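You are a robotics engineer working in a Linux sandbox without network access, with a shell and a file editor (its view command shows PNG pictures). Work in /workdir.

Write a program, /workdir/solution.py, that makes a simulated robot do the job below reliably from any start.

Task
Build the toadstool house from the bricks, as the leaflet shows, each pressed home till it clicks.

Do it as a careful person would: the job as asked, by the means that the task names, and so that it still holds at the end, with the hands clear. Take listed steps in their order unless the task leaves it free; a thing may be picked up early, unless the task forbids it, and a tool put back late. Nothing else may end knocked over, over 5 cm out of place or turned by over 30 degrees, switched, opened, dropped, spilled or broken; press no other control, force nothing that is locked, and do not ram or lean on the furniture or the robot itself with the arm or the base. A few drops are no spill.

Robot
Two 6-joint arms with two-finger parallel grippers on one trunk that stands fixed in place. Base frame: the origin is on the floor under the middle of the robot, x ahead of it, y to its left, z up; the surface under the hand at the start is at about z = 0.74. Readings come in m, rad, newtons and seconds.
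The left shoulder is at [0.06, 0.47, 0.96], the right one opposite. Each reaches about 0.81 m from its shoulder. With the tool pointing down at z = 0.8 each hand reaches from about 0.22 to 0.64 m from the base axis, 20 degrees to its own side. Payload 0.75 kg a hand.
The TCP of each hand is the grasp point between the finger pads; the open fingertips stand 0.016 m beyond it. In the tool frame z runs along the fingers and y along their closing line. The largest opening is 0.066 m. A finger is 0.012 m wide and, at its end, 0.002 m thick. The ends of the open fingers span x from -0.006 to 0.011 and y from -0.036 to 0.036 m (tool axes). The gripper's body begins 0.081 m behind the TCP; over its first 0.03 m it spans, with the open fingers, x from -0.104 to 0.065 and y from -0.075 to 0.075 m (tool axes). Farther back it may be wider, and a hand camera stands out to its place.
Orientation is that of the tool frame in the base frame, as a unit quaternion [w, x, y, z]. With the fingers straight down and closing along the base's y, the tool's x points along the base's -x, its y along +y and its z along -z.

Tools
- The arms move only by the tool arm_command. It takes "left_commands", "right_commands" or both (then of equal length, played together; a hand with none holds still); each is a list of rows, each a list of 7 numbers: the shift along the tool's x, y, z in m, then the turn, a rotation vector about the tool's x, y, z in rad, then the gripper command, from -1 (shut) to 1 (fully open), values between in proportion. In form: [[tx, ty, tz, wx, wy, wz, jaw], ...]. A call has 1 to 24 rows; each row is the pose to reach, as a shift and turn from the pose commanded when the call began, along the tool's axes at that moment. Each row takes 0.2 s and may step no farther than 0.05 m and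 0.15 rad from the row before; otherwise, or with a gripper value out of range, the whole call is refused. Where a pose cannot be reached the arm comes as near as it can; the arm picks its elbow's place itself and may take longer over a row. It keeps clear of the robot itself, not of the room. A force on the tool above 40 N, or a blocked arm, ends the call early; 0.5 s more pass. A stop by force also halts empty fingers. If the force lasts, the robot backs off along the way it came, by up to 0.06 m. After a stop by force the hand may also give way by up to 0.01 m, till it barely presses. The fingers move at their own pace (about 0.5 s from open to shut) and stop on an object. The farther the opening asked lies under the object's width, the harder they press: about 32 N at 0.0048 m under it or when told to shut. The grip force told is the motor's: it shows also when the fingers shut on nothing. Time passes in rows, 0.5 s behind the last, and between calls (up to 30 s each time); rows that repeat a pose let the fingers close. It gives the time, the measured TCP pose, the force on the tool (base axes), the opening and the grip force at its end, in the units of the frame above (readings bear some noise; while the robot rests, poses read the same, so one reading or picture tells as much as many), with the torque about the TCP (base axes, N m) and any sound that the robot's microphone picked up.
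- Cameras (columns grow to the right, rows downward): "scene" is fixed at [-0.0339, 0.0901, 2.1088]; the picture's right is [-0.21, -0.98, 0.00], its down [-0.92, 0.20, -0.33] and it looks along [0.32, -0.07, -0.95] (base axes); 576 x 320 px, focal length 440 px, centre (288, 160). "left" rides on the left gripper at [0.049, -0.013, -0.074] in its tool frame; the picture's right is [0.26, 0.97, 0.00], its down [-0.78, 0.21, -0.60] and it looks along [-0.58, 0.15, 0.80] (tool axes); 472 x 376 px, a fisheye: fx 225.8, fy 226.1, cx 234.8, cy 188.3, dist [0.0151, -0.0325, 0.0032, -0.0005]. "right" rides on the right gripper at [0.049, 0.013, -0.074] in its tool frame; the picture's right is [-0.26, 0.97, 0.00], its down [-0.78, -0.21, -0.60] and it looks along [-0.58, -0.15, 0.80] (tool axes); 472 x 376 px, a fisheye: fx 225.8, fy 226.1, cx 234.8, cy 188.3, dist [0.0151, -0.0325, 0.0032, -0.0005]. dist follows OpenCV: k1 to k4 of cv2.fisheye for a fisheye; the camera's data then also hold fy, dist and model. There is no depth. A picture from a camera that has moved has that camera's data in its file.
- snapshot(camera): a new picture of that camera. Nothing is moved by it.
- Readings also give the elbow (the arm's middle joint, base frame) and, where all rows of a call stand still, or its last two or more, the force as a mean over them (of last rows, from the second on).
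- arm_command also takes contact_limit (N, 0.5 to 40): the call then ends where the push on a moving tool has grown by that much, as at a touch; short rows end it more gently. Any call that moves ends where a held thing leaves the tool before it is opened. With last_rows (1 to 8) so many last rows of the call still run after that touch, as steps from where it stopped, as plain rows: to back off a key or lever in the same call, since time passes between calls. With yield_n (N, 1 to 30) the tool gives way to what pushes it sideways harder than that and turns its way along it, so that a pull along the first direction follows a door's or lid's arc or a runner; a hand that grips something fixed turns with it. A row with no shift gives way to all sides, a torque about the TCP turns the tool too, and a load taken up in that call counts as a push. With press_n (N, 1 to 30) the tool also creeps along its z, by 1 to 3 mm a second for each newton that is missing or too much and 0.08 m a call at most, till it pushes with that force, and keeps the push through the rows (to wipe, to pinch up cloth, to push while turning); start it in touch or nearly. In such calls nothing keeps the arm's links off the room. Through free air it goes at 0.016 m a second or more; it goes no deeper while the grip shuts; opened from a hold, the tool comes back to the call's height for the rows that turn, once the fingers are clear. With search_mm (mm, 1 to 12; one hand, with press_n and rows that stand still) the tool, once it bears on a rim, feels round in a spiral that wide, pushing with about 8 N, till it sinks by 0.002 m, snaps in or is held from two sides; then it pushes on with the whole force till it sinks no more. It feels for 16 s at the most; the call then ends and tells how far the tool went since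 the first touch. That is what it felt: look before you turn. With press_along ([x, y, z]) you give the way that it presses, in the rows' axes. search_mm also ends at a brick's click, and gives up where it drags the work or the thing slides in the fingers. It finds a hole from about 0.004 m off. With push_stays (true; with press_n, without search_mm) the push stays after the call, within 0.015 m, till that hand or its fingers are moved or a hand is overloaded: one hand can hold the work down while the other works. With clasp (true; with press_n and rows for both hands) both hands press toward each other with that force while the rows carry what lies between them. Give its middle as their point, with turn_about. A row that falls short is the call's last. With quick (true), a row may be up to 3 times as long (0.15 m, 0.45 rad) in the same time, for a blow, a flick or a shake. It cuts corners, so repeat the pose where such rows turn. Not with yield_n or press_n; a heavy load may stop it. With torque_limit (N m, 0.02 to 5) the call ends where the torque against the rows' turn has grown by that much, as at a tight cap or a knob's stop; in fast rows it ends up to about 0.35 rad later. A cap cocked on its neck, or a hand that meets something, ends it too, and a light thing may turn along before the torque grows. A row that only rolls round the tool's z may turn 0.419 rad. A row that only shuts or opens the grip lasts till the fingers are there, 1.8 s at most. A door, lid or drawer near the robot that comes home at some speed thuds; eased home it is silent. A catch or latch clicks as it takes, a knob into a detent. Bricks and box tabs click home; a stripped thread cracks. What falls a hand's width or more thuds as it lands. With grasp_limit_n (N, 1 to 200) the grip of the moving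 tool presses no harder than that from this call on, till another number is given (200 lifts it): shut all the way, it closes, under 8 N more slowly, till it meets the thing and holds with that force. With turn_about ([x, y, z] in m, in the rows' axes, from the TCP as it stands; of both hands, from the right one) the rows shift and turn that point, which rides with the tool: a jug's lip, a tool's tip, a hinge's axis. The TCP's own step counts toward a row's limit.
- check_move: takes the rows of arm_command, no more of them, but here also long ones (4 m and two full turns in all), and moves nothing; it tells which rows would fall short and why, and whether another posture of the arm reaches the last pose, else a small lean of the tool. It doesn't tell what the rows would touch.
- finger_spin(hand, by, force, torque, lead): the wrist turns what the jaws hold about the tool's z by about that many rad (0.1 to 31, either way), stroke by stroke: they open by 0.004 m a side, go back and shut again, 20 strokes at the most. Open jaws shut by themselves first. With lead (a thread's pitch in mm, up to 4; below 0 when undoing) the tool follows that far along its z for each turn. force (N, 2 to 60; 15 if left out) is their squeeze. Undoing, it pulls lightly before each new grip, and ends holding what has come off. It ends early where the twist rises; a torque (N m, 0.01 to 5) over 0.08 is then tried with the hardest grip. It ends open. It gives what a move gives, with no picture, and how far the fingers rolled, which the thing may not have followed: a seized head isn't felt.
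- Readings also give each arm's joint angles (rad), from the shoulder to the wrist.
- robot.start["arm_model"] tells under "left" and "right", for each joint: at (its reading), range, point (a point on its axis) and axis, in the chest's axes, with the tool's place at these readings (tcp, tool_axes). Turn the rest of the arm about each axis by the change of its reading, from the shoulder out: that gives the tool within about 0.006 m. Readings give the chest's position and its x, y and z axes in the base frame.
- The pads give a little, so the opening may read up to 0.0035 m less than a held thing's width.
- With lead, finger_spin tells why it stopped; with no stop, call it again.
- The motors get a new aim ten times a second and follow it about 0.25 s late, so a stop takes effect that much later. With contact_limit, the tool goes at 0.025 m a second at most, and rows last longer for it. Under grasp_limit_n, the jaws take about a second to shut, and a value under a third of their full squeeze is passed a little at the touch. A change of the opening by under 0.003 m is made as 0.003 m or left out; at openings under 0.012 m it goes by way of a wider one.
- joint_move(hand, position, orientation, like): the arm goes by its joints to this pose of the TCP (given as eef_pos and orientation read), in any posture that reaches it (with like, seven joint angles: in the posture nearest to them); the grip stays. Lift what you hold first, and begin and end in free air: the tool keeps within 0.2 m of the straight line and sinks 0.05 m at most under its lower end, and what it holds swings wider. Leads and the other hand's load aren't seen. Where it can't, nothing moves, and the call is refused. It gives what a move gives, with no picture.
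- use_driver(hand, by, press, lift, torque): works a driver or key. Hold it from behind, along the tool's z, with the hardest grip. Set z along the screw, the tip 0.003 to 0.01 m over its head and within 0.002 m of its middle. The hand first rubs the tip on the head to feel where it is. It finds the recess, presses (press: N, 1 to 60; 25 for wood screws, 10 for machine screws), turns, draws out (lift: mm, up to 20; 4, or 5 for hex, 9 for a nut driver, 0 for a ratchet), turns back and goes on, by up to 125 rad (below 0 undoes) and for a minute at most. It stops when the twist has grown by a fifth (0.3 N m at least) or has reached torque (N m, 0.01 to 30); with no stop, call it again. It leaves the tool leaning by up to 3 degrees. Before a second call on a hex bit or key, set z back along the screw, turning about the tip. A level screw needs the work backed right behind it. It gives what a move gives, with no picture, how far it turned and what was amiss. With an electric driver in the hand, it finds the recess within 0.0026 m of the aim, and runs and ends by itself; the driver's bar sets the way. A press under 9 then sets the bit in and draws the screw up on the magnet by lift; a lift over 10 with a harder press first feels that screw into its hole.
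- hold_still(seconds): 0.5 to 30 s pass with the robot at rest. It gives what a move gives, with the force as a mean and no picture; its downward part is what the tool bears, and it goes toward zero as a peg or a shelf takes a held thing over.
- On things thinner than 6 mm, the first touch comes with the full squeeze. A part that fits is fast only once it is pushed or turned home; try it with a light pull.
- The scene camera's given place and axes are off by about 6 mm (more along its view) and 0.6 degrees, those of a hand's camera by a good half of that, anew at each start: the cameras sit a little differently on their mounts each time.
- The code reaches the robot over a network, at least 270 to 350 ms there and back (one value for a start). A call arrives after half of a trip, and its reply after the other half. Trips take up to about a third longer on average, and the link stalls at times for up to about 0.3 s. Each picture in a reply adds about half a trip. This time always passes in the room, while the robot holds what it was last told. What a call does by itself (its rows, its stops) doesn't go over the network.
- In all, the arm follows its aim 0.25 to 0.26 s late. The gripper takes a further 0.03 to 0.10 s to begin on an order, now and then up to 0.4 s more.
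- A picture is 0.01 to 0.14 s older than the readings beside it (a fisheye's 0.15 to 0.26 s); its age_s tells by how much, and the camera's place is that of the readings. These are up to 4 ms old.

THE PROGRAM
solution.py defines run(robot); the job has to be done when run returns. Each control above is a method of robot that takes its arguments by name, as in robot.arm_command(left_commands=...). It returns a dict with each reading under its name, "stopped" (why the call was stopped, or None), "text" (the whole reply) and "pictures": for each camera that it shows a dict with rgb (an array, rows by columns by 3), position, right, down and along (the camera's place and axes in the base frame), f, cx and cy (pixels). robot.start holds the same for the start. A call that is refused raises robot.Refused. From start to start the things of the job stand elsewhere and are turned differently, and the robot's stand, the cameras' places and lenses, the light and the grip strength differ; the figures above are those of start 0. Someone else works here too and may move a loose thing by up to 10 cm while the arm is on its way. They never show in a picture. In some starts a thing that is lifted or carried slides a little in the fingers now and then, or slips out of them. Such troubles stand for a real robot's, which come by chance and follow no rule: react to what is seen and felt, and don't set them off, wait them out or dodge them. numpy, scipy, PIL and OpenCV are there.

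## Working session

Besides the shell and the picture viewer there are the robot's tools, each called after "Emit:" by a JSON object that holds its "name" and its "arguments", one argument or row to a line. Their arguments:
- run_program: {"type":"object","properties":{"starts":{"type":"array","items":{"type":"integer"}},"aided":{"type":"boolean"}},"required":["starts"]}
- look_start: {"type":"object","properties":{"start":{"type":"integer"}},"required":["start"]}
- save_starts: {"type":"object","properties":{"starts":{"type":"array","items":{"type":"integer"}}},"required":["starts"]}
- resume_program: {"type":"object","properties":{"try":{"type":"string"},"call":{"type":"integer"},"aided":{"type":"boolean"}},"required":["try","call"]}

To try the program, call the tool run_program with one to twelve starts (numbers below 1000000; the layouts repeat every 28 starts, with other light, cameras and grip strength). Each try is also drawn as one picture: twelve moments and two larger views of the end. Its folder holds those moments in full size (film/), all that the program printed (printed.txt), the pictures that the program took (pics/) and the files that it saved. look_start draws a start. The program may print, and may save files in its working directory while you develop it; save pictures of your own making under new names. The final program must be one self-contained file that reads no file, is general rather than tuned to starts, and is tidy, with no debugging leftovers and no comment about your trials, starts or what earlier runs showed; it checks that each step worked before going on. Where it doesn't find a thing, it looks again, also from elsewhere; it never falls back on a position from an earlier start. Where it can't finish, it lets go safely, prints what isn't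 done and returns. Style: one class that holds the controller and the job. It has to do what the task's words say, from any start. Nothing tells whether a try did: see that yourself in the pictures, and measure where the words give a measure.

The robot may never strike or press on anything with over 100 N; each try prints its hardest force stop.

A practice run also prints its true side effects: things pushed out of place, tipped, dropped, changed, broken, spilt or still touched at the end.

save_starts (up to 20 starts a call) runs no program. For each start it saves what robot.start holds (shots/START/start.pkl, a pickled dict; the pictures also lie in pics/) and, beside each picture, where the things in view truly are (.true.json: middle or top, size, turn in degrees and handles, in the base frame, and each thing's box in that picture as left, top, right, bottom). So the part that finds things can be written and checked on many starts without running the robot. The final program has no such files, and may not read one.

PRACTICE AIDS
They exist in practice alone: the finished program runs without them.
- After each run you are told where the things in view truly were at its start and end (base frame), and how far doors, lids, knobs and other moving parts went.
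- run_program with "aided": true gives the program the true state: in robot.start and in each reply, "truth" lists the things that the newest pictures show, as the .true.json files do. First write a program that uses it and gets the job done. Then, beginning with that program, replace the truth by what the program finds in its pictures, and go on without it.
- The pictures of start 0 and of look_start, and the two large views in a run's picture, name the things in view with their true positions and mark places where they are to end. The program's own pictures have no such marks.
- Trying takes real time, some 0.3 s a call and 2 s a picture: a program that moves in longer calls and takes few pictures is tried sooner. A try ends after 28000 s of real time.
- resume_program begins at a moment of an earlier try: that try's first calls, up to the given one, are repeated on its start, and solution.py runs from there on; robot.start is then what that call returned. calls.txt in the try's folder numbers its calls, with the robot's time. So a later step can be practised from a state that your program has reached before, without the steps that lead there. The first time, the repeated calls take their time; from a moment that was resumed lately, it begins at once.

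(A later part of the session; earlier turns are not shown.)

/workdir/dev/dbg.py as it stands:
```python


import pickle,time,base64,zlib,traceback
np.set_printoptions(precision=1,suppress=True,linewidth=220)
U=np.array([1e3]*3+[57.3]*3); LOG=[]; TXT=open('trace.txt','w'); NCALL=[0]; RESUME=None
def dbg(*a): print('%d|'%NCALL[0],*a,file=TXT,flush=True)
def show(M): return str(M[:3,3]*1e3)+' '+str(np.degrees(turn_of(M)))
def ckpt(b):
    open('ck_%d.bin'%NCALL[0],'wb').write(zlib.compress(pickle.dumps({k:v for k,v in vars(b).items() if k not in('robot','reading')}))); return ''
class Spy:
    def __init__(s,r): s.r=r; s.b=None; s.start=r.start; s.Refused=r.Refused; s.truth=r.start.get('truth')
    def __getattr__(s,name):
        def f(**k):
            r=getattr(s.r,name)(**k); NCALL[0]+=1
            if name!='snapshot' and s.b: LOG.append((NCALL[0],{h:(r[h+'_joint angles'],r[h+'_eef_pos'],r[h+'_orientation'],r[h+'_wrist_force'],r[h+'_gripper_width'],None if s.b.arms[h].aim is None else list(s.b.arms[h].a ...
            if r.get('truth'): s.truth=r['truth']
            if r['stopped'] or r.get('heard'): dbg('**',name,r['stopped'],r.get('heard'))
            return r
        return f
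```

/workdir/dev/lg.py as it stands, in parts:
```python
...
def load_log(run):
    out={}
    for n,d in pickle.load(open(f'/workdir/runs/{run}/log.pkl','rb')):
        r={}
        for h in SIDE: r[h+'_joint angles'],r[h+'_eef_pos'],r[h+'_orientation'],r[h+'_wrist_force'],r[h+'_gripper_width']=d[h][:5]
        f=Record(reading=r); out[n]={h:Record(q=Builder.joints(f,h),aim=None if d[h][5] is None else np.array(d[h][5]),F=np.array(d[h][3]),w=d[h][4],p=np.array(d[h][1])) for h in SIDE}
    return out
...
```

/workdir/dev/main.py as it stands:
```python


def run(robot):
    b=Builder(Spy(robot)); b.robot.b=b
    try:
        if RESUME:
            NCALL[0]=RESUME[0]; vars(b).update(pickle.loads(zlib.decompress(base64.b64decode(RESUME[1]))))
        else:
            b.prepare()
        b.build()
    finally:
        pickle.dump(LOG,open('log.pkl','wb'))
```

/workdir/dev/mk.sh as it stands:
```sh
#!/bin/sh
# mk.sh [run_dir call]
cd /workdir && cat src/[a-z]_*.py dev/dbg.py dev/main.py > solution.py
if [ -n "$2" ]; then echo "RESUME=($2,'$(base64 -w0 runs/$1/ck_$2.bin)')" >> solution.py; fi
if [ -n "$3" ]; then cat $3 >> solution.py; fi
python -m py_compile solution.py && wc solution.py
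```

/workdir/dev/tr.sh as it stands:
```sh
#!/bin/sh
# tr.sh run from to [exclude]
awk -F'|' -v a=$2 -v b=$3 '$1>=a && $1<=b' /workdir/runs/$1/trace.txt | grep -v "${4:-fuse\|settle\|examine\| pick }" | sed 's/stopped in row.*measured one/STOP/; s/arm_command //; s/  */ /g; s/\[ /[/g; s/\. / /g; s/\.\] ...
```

Emit:
{"name": "resume_program", "arguments": {
  "try": "017_start4",
  "call": 519
}}

```text
start 4: the program ran to its end; ended at 998 s after 49 calls; force stops 0; side effects: none; picture: runs/025_start4/film.png
truly, at the start (base frame, m): green base plate middle [0.529, 0.091, 0.745], turned -85.0 degrees; white two-by-two brick middle [0.383, 0.013, 0.752], turned -136.0 degrees; white two-by-two brick middle [0.623, 0.094, 0.752], turned -107.0 degrees; yellow two-by-two brick middle [0.329, 0.11, 0.752], turned -173.0 degrees; yellow two-by-two brick middle [0.533, 0.318, 0.752], turned 142.0 degrees; white two-by-six arch brick middle [0.554, -0.047, 0.752], turned 15.0 degrees; red two-by-four brick middle [0.513, 0.557, 0.752], turned 90.0 degrees; red two-by-four brick middle [0.421, 0.121, 0.752], turned 128.0 degrees; white two-by-two brick middle [0.391, -0.099, 0.752], turned 16.0 degrees; red two-by-two brick middle [0.345, 0.329, 0.752], turned -30.0 degrees; red two-by-two sloped brick middle [0.499, 0.475, 0.752], turned -18.0 degrees; red two-by-two sloped brick middle [0.445, -0.144, 0.752], turned 105.0 degrees; red two-by-two brick middle [0.445, 0.318, 0.752], turned 105.0 degrees; red two-by-two sloped brick middle [0.378, -0.159, 0.752], turned 105.0 degrees; white two-by-two sloped brick middle [0.51, 0.419, 0.752], turned 114.0 degrees; red two-by-four building plate middle [0.488, 0.242, 0.745], turned -50.0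 degrees
truly, at the end (base frame, m): green base plate middle [0.413, 0.131, 0.745], turned -104.0 degrees; white two-by-two brick middle [0.437, 0.159, 0.758], turned -14.0 degrees; white two-by-two brick middle [0.421, 0.096, 0.758], turned 166.0 degrees; yellow two-by-two brick middle [0.436, 0.159, 0.777], turned -104.0 degrees; yellow two-by-two brick middle [0.421, 0.096, 0.777], turned 76.0 degrees; white two-by-six arch brick middle [0.429, 0.128, 0.797], turned 76.0 degrees; red two-by-four brick middle [0.421, 0.097, 0.816], turned -104.0 degrees; red two-by-four brick middle [0.436, 0.159, 0.816], turned -104.0 degrees; white two-by-two brick middle [0.432, 0.143, 0.835], turned 166.0 degrees; red two-by-two brick middle [0.428, 0.128, 0.854], turned -104.0 degrees; red two-by-two sloped brick middle [0.44, 0.174, 0.835], turned 76.0 degrees; red two-by-two sloped brick middle [0.436, 0.159, 0.854], turned 76.0 degrees; red two-by-two brick middle [0.424, 0.112, 0.835], turned -14.0 degrees; red two-by-two sloped brick middle [0.417, 0.081, 0.835], turned -104.0 degrees; white two-by-two sloped brick middle [0.42, 0.097, 0.854], turned -104.0 degrees; red two-by-four building plate middle [0.428, 0.128, 0.867], turned -104.0 degrees
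The house is built.
```

```bash
cd /workdir; python dev/tries.py all 025 | tail; dev/mk.sh 017_start8 678
```

```text
4 537 16 orange round 0 n 6 [ 0.3 -0. ] -> [-0.6  1.   0.8 -0.8 -0.3] [9, 12, 24] [2.9, 0.3, -0.6] 2 
4 558 17 blue round 0 n 4 [0.1 0.3] -> [-0.  -0.1 -0.1  1.  -0.3] [12, 15, 23] [2.9, 0.2, 0.1] 2 
[(0.3, 1, 1), (0.5, 0, 0), (0.7, 0, 0), (0.9, 0, 0), (1.2, 1, 1), (1.6, 0, 0), (9, 0, 0)]
first try ok 1.0 settles [0 0 0 0 1 0 1] stops 0 thumbs 0 thumb clicks 0
  1779  11462 294789 solution.py
```

Emit:
{"name": "resume_program", "arguments": {
  "try": "017_start8",
  "call": 678
}}

```text
start 8: the program ran to its end; ended at 1283 s after 88 calls; force stops 1, the hardest at 40 N; side effects: none; picture: runs/026_start8/film.png
truly, at the start (base frame, m): green base plate middle [0.367, -0.037, 0.745], turned -17.0 degrees; white two-by-two brick middle [0.495, 0.067, 0.752], turned 76.0 degrees; white two-by-two brick middle [0.573, -0.222, 0.752], turned 18.0 degrees; yellow two-by-two brick middle [0.438, 0.079, 0.752], turned -107.0 degrees; yellow two-by-two brick middle [0.495, 0.361, 0.752], turned -14.0 degrees; white two-by-six arch brick middle [0.563, 0.044, 0.752], turned 75.0 degrees; red two-by-four brick middle [0.373, 0.258, 0.752], turned -28.0 degrees; red two-by-four brick middle [0.453, -0.212, 0.752], turned 168.0 degrees; white two-by-two brick middle [0.328, 0.078, 0.752], turned -109.0 degrees; red two-by-two brick middle [0.597, 0.406, 0.752], turned 68.0 degrees; red two-by-two sloped brick middle [0.491, 0.464, 0.752], turned -111.0 degrees; red two-by-two sloped brick middle [0.283, -0.168, 0.752], turned 96.0 degrees; red two-by-two brick middle [0.345, 0.151, 0.752], turned 108.0 degrees; red two-by-two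 sloped brick middle [0.379, -0.224, 0.752], turned 10.0 degrees; white two-by-two sloped brick middle [0.506, 0.18, 0.752], turned -134.0 degrees; red two-by-four building plate middle [0.29, 0.391, 0.745], turned 77.0 degrees
truly, at the end (base frame, m): green base plate middle [0.389, 0.106, 0.745], turned 14.0 degrees; white two-by-two brick middle [0.424, 0.098, 0.758], turned 104.0 degrees; white two-by-two brick middle [0.409, 0.094, 0.835], turned -76.0 degrees; yellow two-by-two brick middle [0.424, 0.098, 0.777], turned -76.0 degrees; yellow two-by-two brick middle [0.362, 0.083, 0.777], turned -166.0 degrees; white two-by-six arch brick middle [0.393, 0.09, 0.796], turned 14.0 degrees; red two-by-four brick middle [0.424, 0.098, 0.816], turned 14.0 degrees; red two-by-four brick middle [0.362, 0.083, 0.816], turned -166.0 degrees; white two-by-two brick middle [0.362, 0.082, 0.758], turned 104.0 degrees; red two-by-two brick middle [0.393, 0.09, 0.854], turned -76.0 degrees; red two-by-two sloped brick middle [0.44, 0.102, 0.835], turned 14.0 degrees; red two-by-two sloped brick middle [0.346, 0.079, 0.835], turned -166.0 degrees; red two-by-two brick middle [0.377, 0.087, 0.835], turned -166.0 degrees; red two-by-two sloped brick middle [0.424, 0.098, 0.854], turned 14.0 degrees; white two-by-two sloped brick middle [0.362, 0.083, 0.854], turned -166.0 degrees; red two-by-four building plate middle [0.393, 0.09, 0.867], turned 14.0 degrees
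With 16 of 17 bricks built in: the brick has shifted in the fingers
The house is built.
```

```bash
cd /workdir; ls runs | tail -3; python dev/tries.py all 026 | tail; W=200 dev/tr.sh 026_start8 678 800 'settle|fuse' | head -90
```

```text
024_start4
025_start4
026_start8
8 694 16 orange round 0 n 5 [-0.4 -0.1] -> [ 0.1  0.3 -0.1 -0.6  0. ] [6, 13, 17] [2.9, 1.9, -0.8] 2 
8 720 17 blue round 0 n 9 [ 0.1 -0.4] -> [ 0.7 -1.5 -0.7  0.3  0.6] [7, 13, 19, 23] [3.6, 3.0, 0.1, -0.7] None 
8 755 17 blue round 1 n 11 [ 0.5 -1. ] -> [ 1.2 -0.7 -1.1 -0.4  0.7] [8, 9, 15, 23] [3.3, 2.0, 0.2, -0.6] 3 
[(0.3, 0, 0), (0.5, 1, 1), (0.7, 0, 0), (0.9, 0, 0), (1.2, 0, 0), (1.6, 1, 1), (9, 1, 0)]
first try ok 0.5 settles [0 0 0 0 0 1 0 0 0 1 0 1] stops 0 thumbs 0 thumb clicks 0
678| STEP 16 orange round 1144.5 clicks 15 
681| examine orange [523.1 268.4] [('round', 162, 0.57, 1.0)]
681| fuse orange round [0 -0 -0.1 0.4 0.2 -0 ] chi 0.1 match 0.57 col 1.00 n 129
683| pick round 0.048 [-0.9 -0.5 2.2 -0.3 -0.1 0 ]
683| pick round 0.048 [-0.9 -0.5 2.2 -0.3 -0.1 0 ]
684| gripped 30.4
687| held [1.5 0.2 -1.4 -0 -0 0 ] match 0.39 0.48 0.43 tilted by [-0.3 1.7 1.3 0.6 -0.5 0.2]
687| fuse green base [1.6 -0.9 1.5 -0.4 -0.1 -0.2] chi 4.8 match 0.57 col 0.87 n 976
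689| held [0 0 0 0 -0 -0] match 0.48 0.49 0.51 tilted by [-0.1 0.3 0.3 0.1 -0.4 -0.1]
689| fuse green base [0.3 0.2 -0.1 -0.1 -0.1 0.1] chi 0.2 match 0.55 col 0.93 n 864
689| settle [3.1 -2.6 0 -0.5 -0.4 -0.1] [3 3.5 1.3] [-0.6 -0.5 -5.8 -5 -2.5 7.6]
690| settle [-0.6 -1.1 0 -0.1 0.7 -0.1] [1.1 0.4 0.4] [0 -10.9 -3.7 -13.3 -5.6 13.3]
691| settle [0.5 -0.4 0 0.1 0.2 -0.4] [0.5 0.5 0.5] [0.2 -10 -4.6 -6.2 0.5 2.5]
692| settle [-0.8 -1.2 0 -0.2 0.7 -0.3] [1.2 0.6 0.5] [0.6 -9.9 -3.8 -17.7 -3.3 20.8]
693| settle [-0.4 -0.1 0 0.1 0.7 -0.1] [0.1 0.4 0.1] [0.1 -10.4 -4.6 -1.8 4.2 4 ]
694| TRY 7 [0.9 3 28.7 -0.8 -6.1 0.4] [-0.7, 1.8, 5.4]
695| press 13 [-2.9 18.5 19 2.6 -6.7 -1.5] [5.7, -4.5, 10.4]
696| ** None click
696| press 19 [-15.1 33.5 -7.7 5.6 -3.7 -0.5] [4.4, -2.5, 16.1]
701| fuse green base [-3.1 2.6 0.4 -0.1 -0.1 0.9] chi 1.6 match 0.56 col 0.91 n 1139
701| seat [-0 0 -0.2 0 -0 0 ] match 0.54 col 0.86 n 126
701| STEP 17 blue round 1181.3 clicks 16 
703| examine blue [286.2 271.3] [('round', 154, 0.51, 1.0)]
703| fuse blue round [0 -0 -0.2 -0.2 -0.3 0 ] chi 0.0 match 0.51 col 1.00 n 127
705| pick round 0.048 [0.9 -0.4 1.5 -0 -0.5 -0.2]
705| pick round 0.048 [0.9 -0.4 1.5 -0 -0.5 -0.2]
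706| gripped 30.599999999999998
709| held [1.5 0.3 0.8 -0 -0 -0 ] match 0.41 0.41 0.43 tilted by [0.1 -0.3 -0 -0.1 -1 -0.1]
709| fuse green base [0.3 -0.5 1.2 -0.2 -0.2 0 ] chi 2.4 match 0.55 col 0.86 n 1133
711| held [-0 0 -0 0 -0 -0] match 0.45 0.45 0.45 tilted by [-0.1 1.2 0.8 0.3 -0.3 -0.1]
711| fuse green base [0.4 -0.3 -0.3 -0.2 0.1 -0.2] chi 1.3 match 0.58 col 0.94 n 857
711| settle [1.9 -2.6 0 -0.9 -0 -0.2] [2.8 1.1 1.6] [0.4 4.4 0.6 -16.3 2.7 17.9]
712| settle [0.3 -1.5 0 -0.6 0.6 -0.1] [1.5 0.1 0.8] [0.4 -8.7 -5.1 -20.2 -5.2 22.4]
713| settle [-0.1 -1.3 0 -0.6 0.7 -0.1] [1.2 0.4 0.6] [0.2 -8.9 -4 -19 1.9 22.8]
714| settle [-0.1 -1.1 0 -0.6 0.8 -0.1] [1 0.4 0.6] [0.7 -8.5 -4.3 -17.3 5.2 20.6]
715| settle [-0.1 -1.1 0 -0.6 0.8 -0.1] [1 0.4 0.5] [-0 -8.9 -4.1 -17.1 3.7 20.4]
716| settle [-0.3 -1.1 0 -0.6 0.8 -0.1] [0.9 0.6 0.5] [-0.3 -9.1 -4 -18.3 0.2 21.5]
717| settle [1 -0.9 0 -0.6 0.7 0.3] [1.1 0.8 0.4] [0.4 -9.2 -4 -24.5 1.1 23 ]
718| settle [0.5 -0.5 0 -0.5 0.6 -0.1] [0.6 0.3 0.4] [-0.3 -8.7 -3.6 -11.1 -8.6 1.4]
719| settle [0.1 -0.4 0 -0.5 0.5 -0.4] [0.3 0.1 0.4] [-0.7 -9.1 -4 -4.8 0.5 -0.4]
720| TRY 7 [7.4 -15.3 36.3 -6.7 2.8 5.8] [-0.6, 0.9, 7.4]
721| press 13 [6.9 -21.4 30.5 -9.8 5.7 2.8] [1.5, -2.8, 12.9]
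722| press 19 [-0.4 -40.9 0.9 -12.5 11.3 3.3] [3.3, -1.3, 18.7]
723| press 25 [-4.7 -42.3 -7.2 -12.2 13.2 2 ] [-0.4, 0.4, 22.5]
725| held [-3.3 0.4 -0.8 -1.9 -11.1 0.6] match 0.13 0.19 0.48 tilted by [0 0 0 0 0 0]
725| fuse green base [-0.3 0.2 -0 -0.2 -0 0.1] chi 0.3 match 0.55 col 0.94 n 788
725| sunk [-0.3 2.2 1.8 -9.4 -2.3 0.7]
727| held [0 0 0 -0 0 0] match 0.48 0.48 0.47 tilted by [0.2 -0.6 -0.5 0.2 -0.2 0.1]
727| fuse green base [-0 -0.4 0.1 -0.2 -0 -0.2] chi 0.5 match 0.56 col 0.94 n 816
727| MISHAP the brick has shifted in the fingers 
730| put [-1.3 -0.1 1 0 0.3 0 ]
735| fuse blue round [1.1 -0.8 -0.3 0.2 -0.7 -0.2] chi 0.2 match 0.53 col 1.00 n 130
735| fuse green base [-0 2.5 2.3 -0 0.4 -0.4] chi 10.3 match 0.42 col 0.85 n 1820
737| pick round 0.048 [-0.1 1.6 1.3 0.4 -0.5 0.1]
737| pick round 0.048 [-0.1 1.6 1.3 0.4 -0.5 0.1]
738| gripped 30.599999999999998
741| held [0.3 -0.1 -0.7 0 -0 0 ] match 0.46 0.43 0.45 tilted by [0.4 -0.6 -0.3 -0 -0.5 0 ]
741| fuse green base [0.1 -0.4 0.6 -0.2 -0.3 0.3] chi 1.5 match 0.58 col 0.83 n 1147
743| held [0 0 0 0 -0 -0] match 0.46 0.51 0.51 tilted by [0.4 -0.1 -0.4 0.5 -0.7 0.1]
743| fuse green base [0.2 0.1 -0.2 -0.1 0 -0.1] chi 0.2 match 0.57 col 0.93 n 847
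743| settle [1.8 -1.4 0 -0.9 -0.1 0.1] [1.7 1.4 0.9] [1.4 3.1 -10.9 -21.8 -0.6 21.1]
744| settle [-2.2 -0.4 0 -0.7 0.7 -0.4] [0.1 2.2 0 ] [0.2 -9.8 -2.3 -7 1.8 11.5]
745| settle [0.5 -1.7 0 -1 0.1 -0 ] [1.7 0.1 0.9] [-0.6 -9.1 -3.8 -25.1 0.7 23.7]
746| settle [0.5 -1.6 0 -1.1 0.1 0 ] [1.7 0.1 0.8] [-0 -8.7 -4 -25.1 -0.1 26.7]
747| settle [0.5 -1.4 0 -1.1 0 0.1] [1.5 0.2 0.7] [0.1 -9.1 -3.1 -27.8 -1.1 29.3]
748| settle [0.6 -1.4 0 -1.1 0 0.1] [1.4 0.3 0.6] [0 -8.7 -4.1 -21.2 -0.1 21.8]
749| settle [0.7 -1.4 0 -1.1 0 0.1] [1.4 0.4 0.7] [-0.1 -8.6 -4.4 -22.1 -0.1 22.7]
750| settle [0.7 -1.3 0 -1.1 0 0.1] [1.4 0.4 0.6] [-0 -8.9 -4.1 -24.3 0 25 ]
751| settle [0.7 -1.2 0 -1.1 0 0.1] [1.3 0.4 0.6] [-0 -8.7 -4.1 -25.4 -0 26.1]
752| settle [0.7 -1.3 0 -1.1 0 0.1] [1.4 0.4 0.6] [-0.1 -8.7 -4 -28.4 0 29.5]
753| settle [0.5 -1 0 -1 0 0.1] [1.1 0.3 0.5] [-0.2 -9.1 -3.5 -17.7 -0.3 18.6]
755| TRY 7 [11.8 -6.9 33.2 -10.6 -3.7 7.3] [-1.0, 2.6, 7.2]
756| press 13 [17.4 -19.4 19.6 -16.2 -0.9 5.6] [1.9, -3.9, 8.4]
757| press 19 [15.6 -25.8 2.1 -15.3 0.9 4.2] [1.8, -2.5, 14.9]
758| ** None click
758| press 25 [14.5 -28.5 -6.1 -16.1 2 5.4] [-2.2, -0.3, 23.0]
763| fuse green base [-2 4.6 0.1 -0 0.1 2.3] chi 2.0 match 0.54 col 0.84 n 1222
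763| seat [0 0 -0.1 -0 0 -0 ] match 0.54 col 1.00 n 126
763| FINAL False 17 
```

View /workdir/runs/026_start8/film.png

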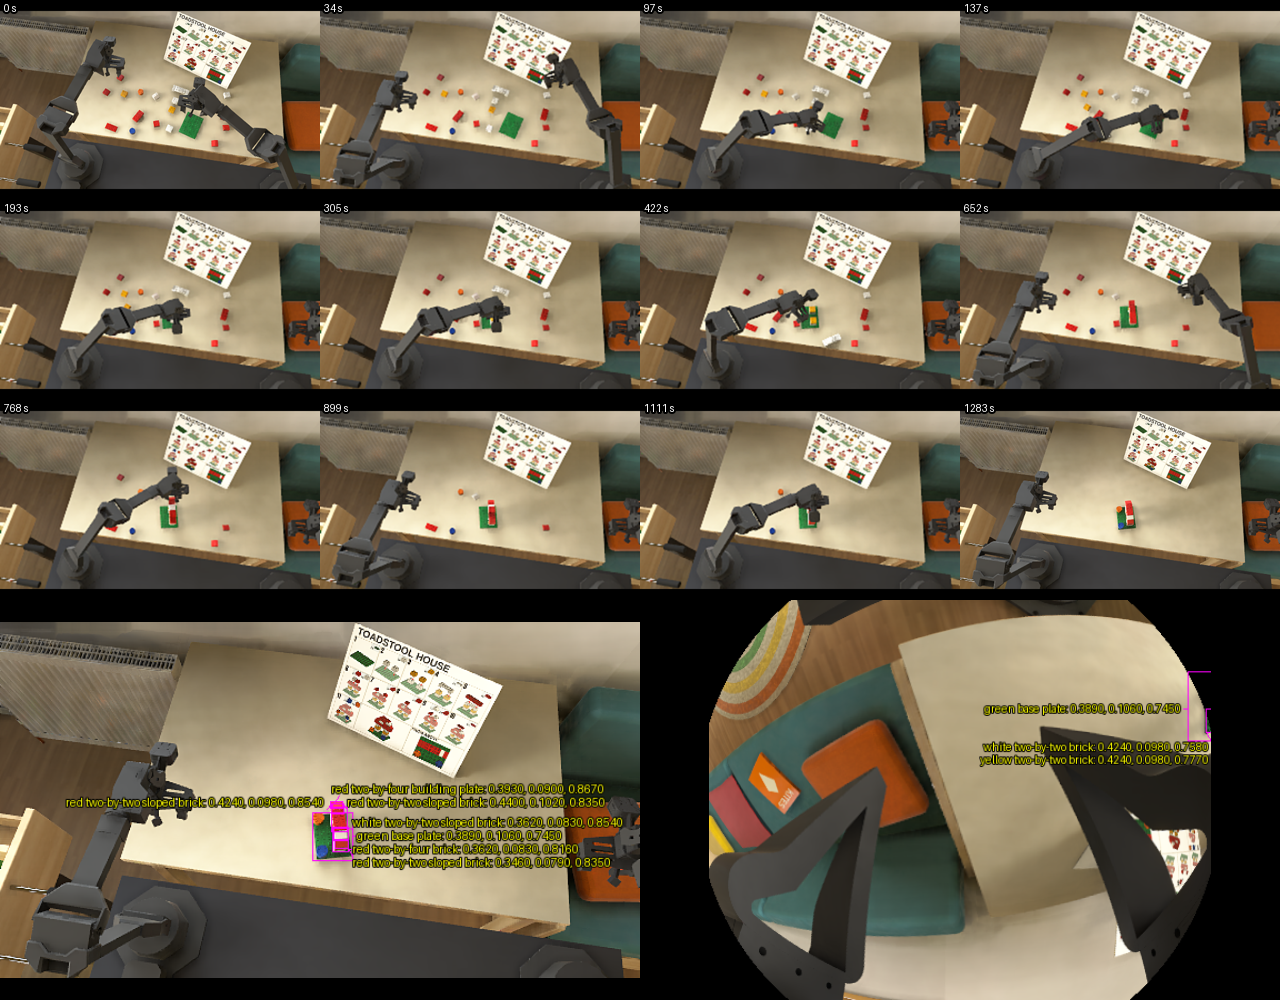

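```bash
cd /workdir; cat dev/lg.py; python dev/lg.py 026_start8 left 692 697; python dev/lg.py 026_start8 left 717 724;  python dev/lg.py 026_start8 left 750 759
```

```text
import sys,pickle,numpy as np
exec(open('/workdir/dev/lib.py').read())
def load_log(run):
    out={}
    for n,d in pickle.load(open(f'/workdir/runs/{run}/log.pkl','rb')):
        r={}
        for h in SIDE: r[h+'_joint angles'],r[h+'_eef_pos'],r[h+'_orientation'],r[h+'_wrist_force'],r[h+'_gripper_width']=d[h][:5]
        f=Record(reading=r); out[n]={h:Record(q=Builder.joints(f,h),aim=None if d[h][5] is None else np.array(d[h][5]),F=np.array(d[h][3]),w=d[h][4],p=np.array(d[h][1])) for h in SIDE}
    return out
if __name__=='__main__':
    L=load_log(sys.argv[1]); h=sys.argv[2]; last=None
    for n in range(int(sys.argv[3]),int(sys.argv[4])+1):
        if n in L:
            r=L[n][h]; print(n,r.p*1e3,'dq',(r.q-(r.q if last is None else last))*1e3,'aim-q',(r.aim-r.q)*1e3,r.F,r.w); last=r.q
692 [434.6 140.7 779.9] dq [0. 0. 0. 0. 0. 0.] aim-q [  0.6  -9.9  -3.8 -17.7  -3.3  20.8] [0.6 0.5 0.7] 0.0304
693 [434.3 139.7 780.1] dq [ -0.2   0.4   0.3 -12.    0.3  13. ] aim-q [  0.1 -10.4  -4.6  -1.8   4.2   4. ] [ 0.2 -0.9 -0.2] 0.0304
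694 [432.7 140.7 774.9] dq [-0.2 10.6 -0.2  0.9 -0.1 -0.1] aim-q [ 0.1  6.9 -4.  -0.6  0.1 -0.6] [-0.7  1.8  5.4] 0.0304
695 [432.1 142.  774. ] dq [ 0.2 -0.1  2.   9.3  0.1 -3.9] aim-q [-0.3 19.3  9.3  6.3  6.2  3.2] [ 5.7 -4.5 10.4] 0.0304
696 [430.7 143.2 771.5] dq [ 0.2  4.   2.2  1.8  0.1 -3.3] aim-q [-0.6 29.9 13.1  2.9  6.3 12.9] [ 4.4 -2.5 16.1] 0.0302
697 [430.5 143.1 771.5] dq [-0.2 -0.5 -0.1  1.2  1.7 -1.7] aim-q [  0.  -22.3  -4.2  -1.   -1.7   1. ] [-0.7 -1.3  0.4] 0.0302
717 [336.5 125.8 782.8] dq [0. 0. 0. 0. 0. 0.] aim-q [  0.4  -9.2  -4.  -24.5   1.1  23. ] [-2.3  2.6  0.1] 0.0306
718 [337.1 125.5 783.3] dq [ 0.1 -0.1 -0.7 -4.9 -1.4 -2.1] aim-q [ -0.3  -8.7  -3.6 -11.1  -8.6   1.4] [-1.   0.8 -0.7] 0.0306
719 [337.6 125.3 783.4] dq [ 0.5  0.3 -0.3 -4.1 -0.5 -0.3] aim-q [-0.7 -9.1 -4.  -4.8  0.5 -0.4] [ 2.3 -1.5 -1. ] 0.0306
720 [334.9 127.8 776.3] dq [ -0.   14.5   0.7  11.2   1.3 -16.5] aim-q [ -0.1   9.8  -5.  -11.   -1.3  15.8] [-0.6  0.9  7.4] 0.0306
721 [334.7 128.3 775.8] dq [-1.7  0.1 -1.1 13.7 -2.9 -7.4] aim-q [  1.5  17.3  10.2   3.2 -10.6   6.7] [ 1.5 -2.8 12.9] 0.0306
722 [334.8 130.1 773. ] dq [ -0.9   3.1   6.2  -9.  -13.6  15.2] aim-q [ 3.3 26.1 10.5  9.2 -3.5 -0.4] [ 3.3 -1.3 18.7] 0.0306
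723 [335.1 130.4 772.2] dq [ 0.4  2.   0.3 -4.7 -2.1  9.3] aim-q [ 3.3 44.5 12.1  5.6 -7.2  5.9] [-0.4  0.4 22.5] 0.0307
724 [334.8 130.9 772.2] dq [ -0.8  -1.4   0.3  10.1  -0.4 -16.1] aim-q [  0.7 -18.9  -4.5  -9.8   0.4  15.4] [ 0.7 -0.3 -1. ] 0.0306
750 [337.4 127.8 780.1] dq [0. 0. 0. 0. 0. 0.] aim-q [ -0.   -8.9  -4.1 -24.3   0.   25. ] [ 0.9  0.3 -0.3] 0.0306
751 [337.4 127.7 780.2] dq [-0.1 -0.1 -0.1 -0.   0.  -0. ] aim-q [ -0.   -8.7  -4.1 -25.4  -0.   26.1] [-0.4  0.7  0.7] 0.0306
752 [337.4 127.7 780.2] dq [-0.1 -0.1 -0.2  1.7 -0.  -2.2] aim-q [ -0.1  -8.7  -4.  -28.4   0.   29.5] [-1.7  1.4 -0.2] 0.0306
753 [337.5 127.5 780.4] dq [ 0.   0.3 -0.7 -1.8  0.3  1.9] aim-q [ -0.2  -9.1  -3.5 -17.7  -0.3  18.6] [0.9 0.4 0.8] 0.0306
754 [337.8 126.6 780.9] dq [  0.    0.2   0.2 -13.7   0.   -1.7] aim-q [-0.2 -9.  -4.5 -1.5 -0.   1. ] [ 1.4 -1.3 -0.2] 0.0306
755 [335.2 128.4 774. ] dq [-1.3 15.1  0.1  6.7 -0.5 -9.9] aim-q [ 1.1  8.3 -4.3 -6.5  0.5  9.2] [-1.   2.6  7.2] 0.0306
756 [334.4 129.3 772.8] dq [ -3.7   0.1   0.7  17.7  -6.3 -14.4] aim-q [ 3.5 17.2  8.3 -0.9 -7.  13.7] [ 1.9 -3.9  8.4] 0.0306
757 [334.2 130.  771.1] dq [  1.2   3.7   2.7 -12.9  -3.1  19.1] aim-q [  4.2  28.5  11.    2.  -10.3  11.9] [ 1.8 -2.5 14.9] 0.0306
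758 [334.3 130.3 770.2] dq [-0.9  1.1  1.3 -2.9 -4.4  1.9] aim-q [  4.6  42.8  13.7   7.2 -14.   13.7] [-2.2 -0.3 23. ] 0.0306
759 [333.9 130.7 770.2] dq [ -0.9  -0.8  -0.1  10.2  -0.5 -11.7] aim-q [  0.7 -19.4  -4.1  -9.9   0.5  11. ] [ 0.3 -0.8 -1.6] 0.0306
```

```bash
cd /workdir; cat > /tmp/q.py <<'EOF'
import sys; sys.argv=['x']
exec(open('/workdir/dev/lg.py').read().split("if __name__")[0])
np.set_printoptions(precision=2)
L=load_log('026_start8')
for n in (693,719,753): print(n,L[n]['left'].q)
L=load_log('025_start4')
for n in (536,557): print(n,L[n]['left'].q)
import re
for run in sorted(glob.glob('/workdir/runs/01[67]_*')):
    r=run.split('/')[-1]; L=load_log(r); T=open(run+'/trace.txt').read().split('\n'); hand=None; step=0; out={}
    for l in T:
        m=re.match(r'(\d+)\| (\w+) (\w+)',l)
        if not m: continue
        if m[2]=='SITE': hand=m[3]
        if m[2]=='STEP': step=int(m[3])
        if m[2]=='TRY' and step>=16: out.setdefault(step,[]).append(L[int(m[1])][hand].q[3:5])
    print(r,{k:(len(v),v[0]) for k,v in out.items()})
EOF
python /tmp/q.py
```

```text
693 [-0.59  0.6   1.78 -0.75  0.49  1.46]
719 [-0.7   0.49  2.05 -1.17  0.48  2.  ]
753 [-0.69  0.5   2.04 -1.14  0.49  1.97]
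536 [-0.92  0.5   2.02  1.21  0.54 -1.87]
557 [-1.03  0.6   1.78  0.81  0.54 -1.35]
016_start0 {16: (1, array([-0.64,  0.6 ])), 17: (5, array([-0.82,  0.41]))}
016_start11 {16: (1, array([-0.68,  0.32])), 17: (5, array([-1.33,  0.34]))}
016_start12 {16: (1, array([-0.73,  0.43])), 17: (5, array([0.59, 0.36]))}
016_start18 {16: (1, array([-0.6 ,  0.44])), 17: (5, array([0.66, 0.39]))}
016_start2 {16: (1, array([1.12, 0.51])), 17: (6, array([0.66, 0.54]))}
016_start21 {16: (1, array([-0.64,  0.41])), 17: (5, array([0.68, 0.37]))}
016_start24 {}
016_start26 {}
016_start3 {16: (1, array([-0.56,  0.91])), 17: (5, array([-0.74,  0.44]))}
016_start7 {16: (1, array([1.1 , 0.51])), 17: (6, array([0.66, 0.55]))}
017_start1 {}
017_start10 {}
017_start13 {16: (1, array([1.6 , 0.28])), 17: (1, array([0.75, 0.48]))}
017_start14 {16: (3, array([-0.71,  0.39])), 17: (1, array([0.67, 0.5 ]))}
017_start2 {16: (2, array([0.8, 0.5])), 17: (3, array([0.85, 0.51]))}
017_start24 {16: (1, array([-0.87,  0.35])), 17: (5, array([0.71, 0.51]))}
017_start26 {16: (1, array([-0.66,  0.36])), 17: (5, array([0.72, 0.39]))}
017_start4 {16: (1, array([1.24, 0.54])), 17: (11, array([0.83, 0.55]))}
017_start5 {}
017_start6 {16: (1, array([1.57, 0.48])), 17: (6, array([1.07, 0.43]))}
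017_start8 {16: (2, array([-0.73,  0.5 ])), 17: (4, array([-1.17,  0.48]))}
017_start9 {16: (1, array([-0.75,  0.31])), 17: (5, array([-1.46,  0.31]))}
```

```bash
cd /workdir; cp -r src bak/src_027; dev/mk.sh
```

```text
 1778 11461 97169 solution.py
```

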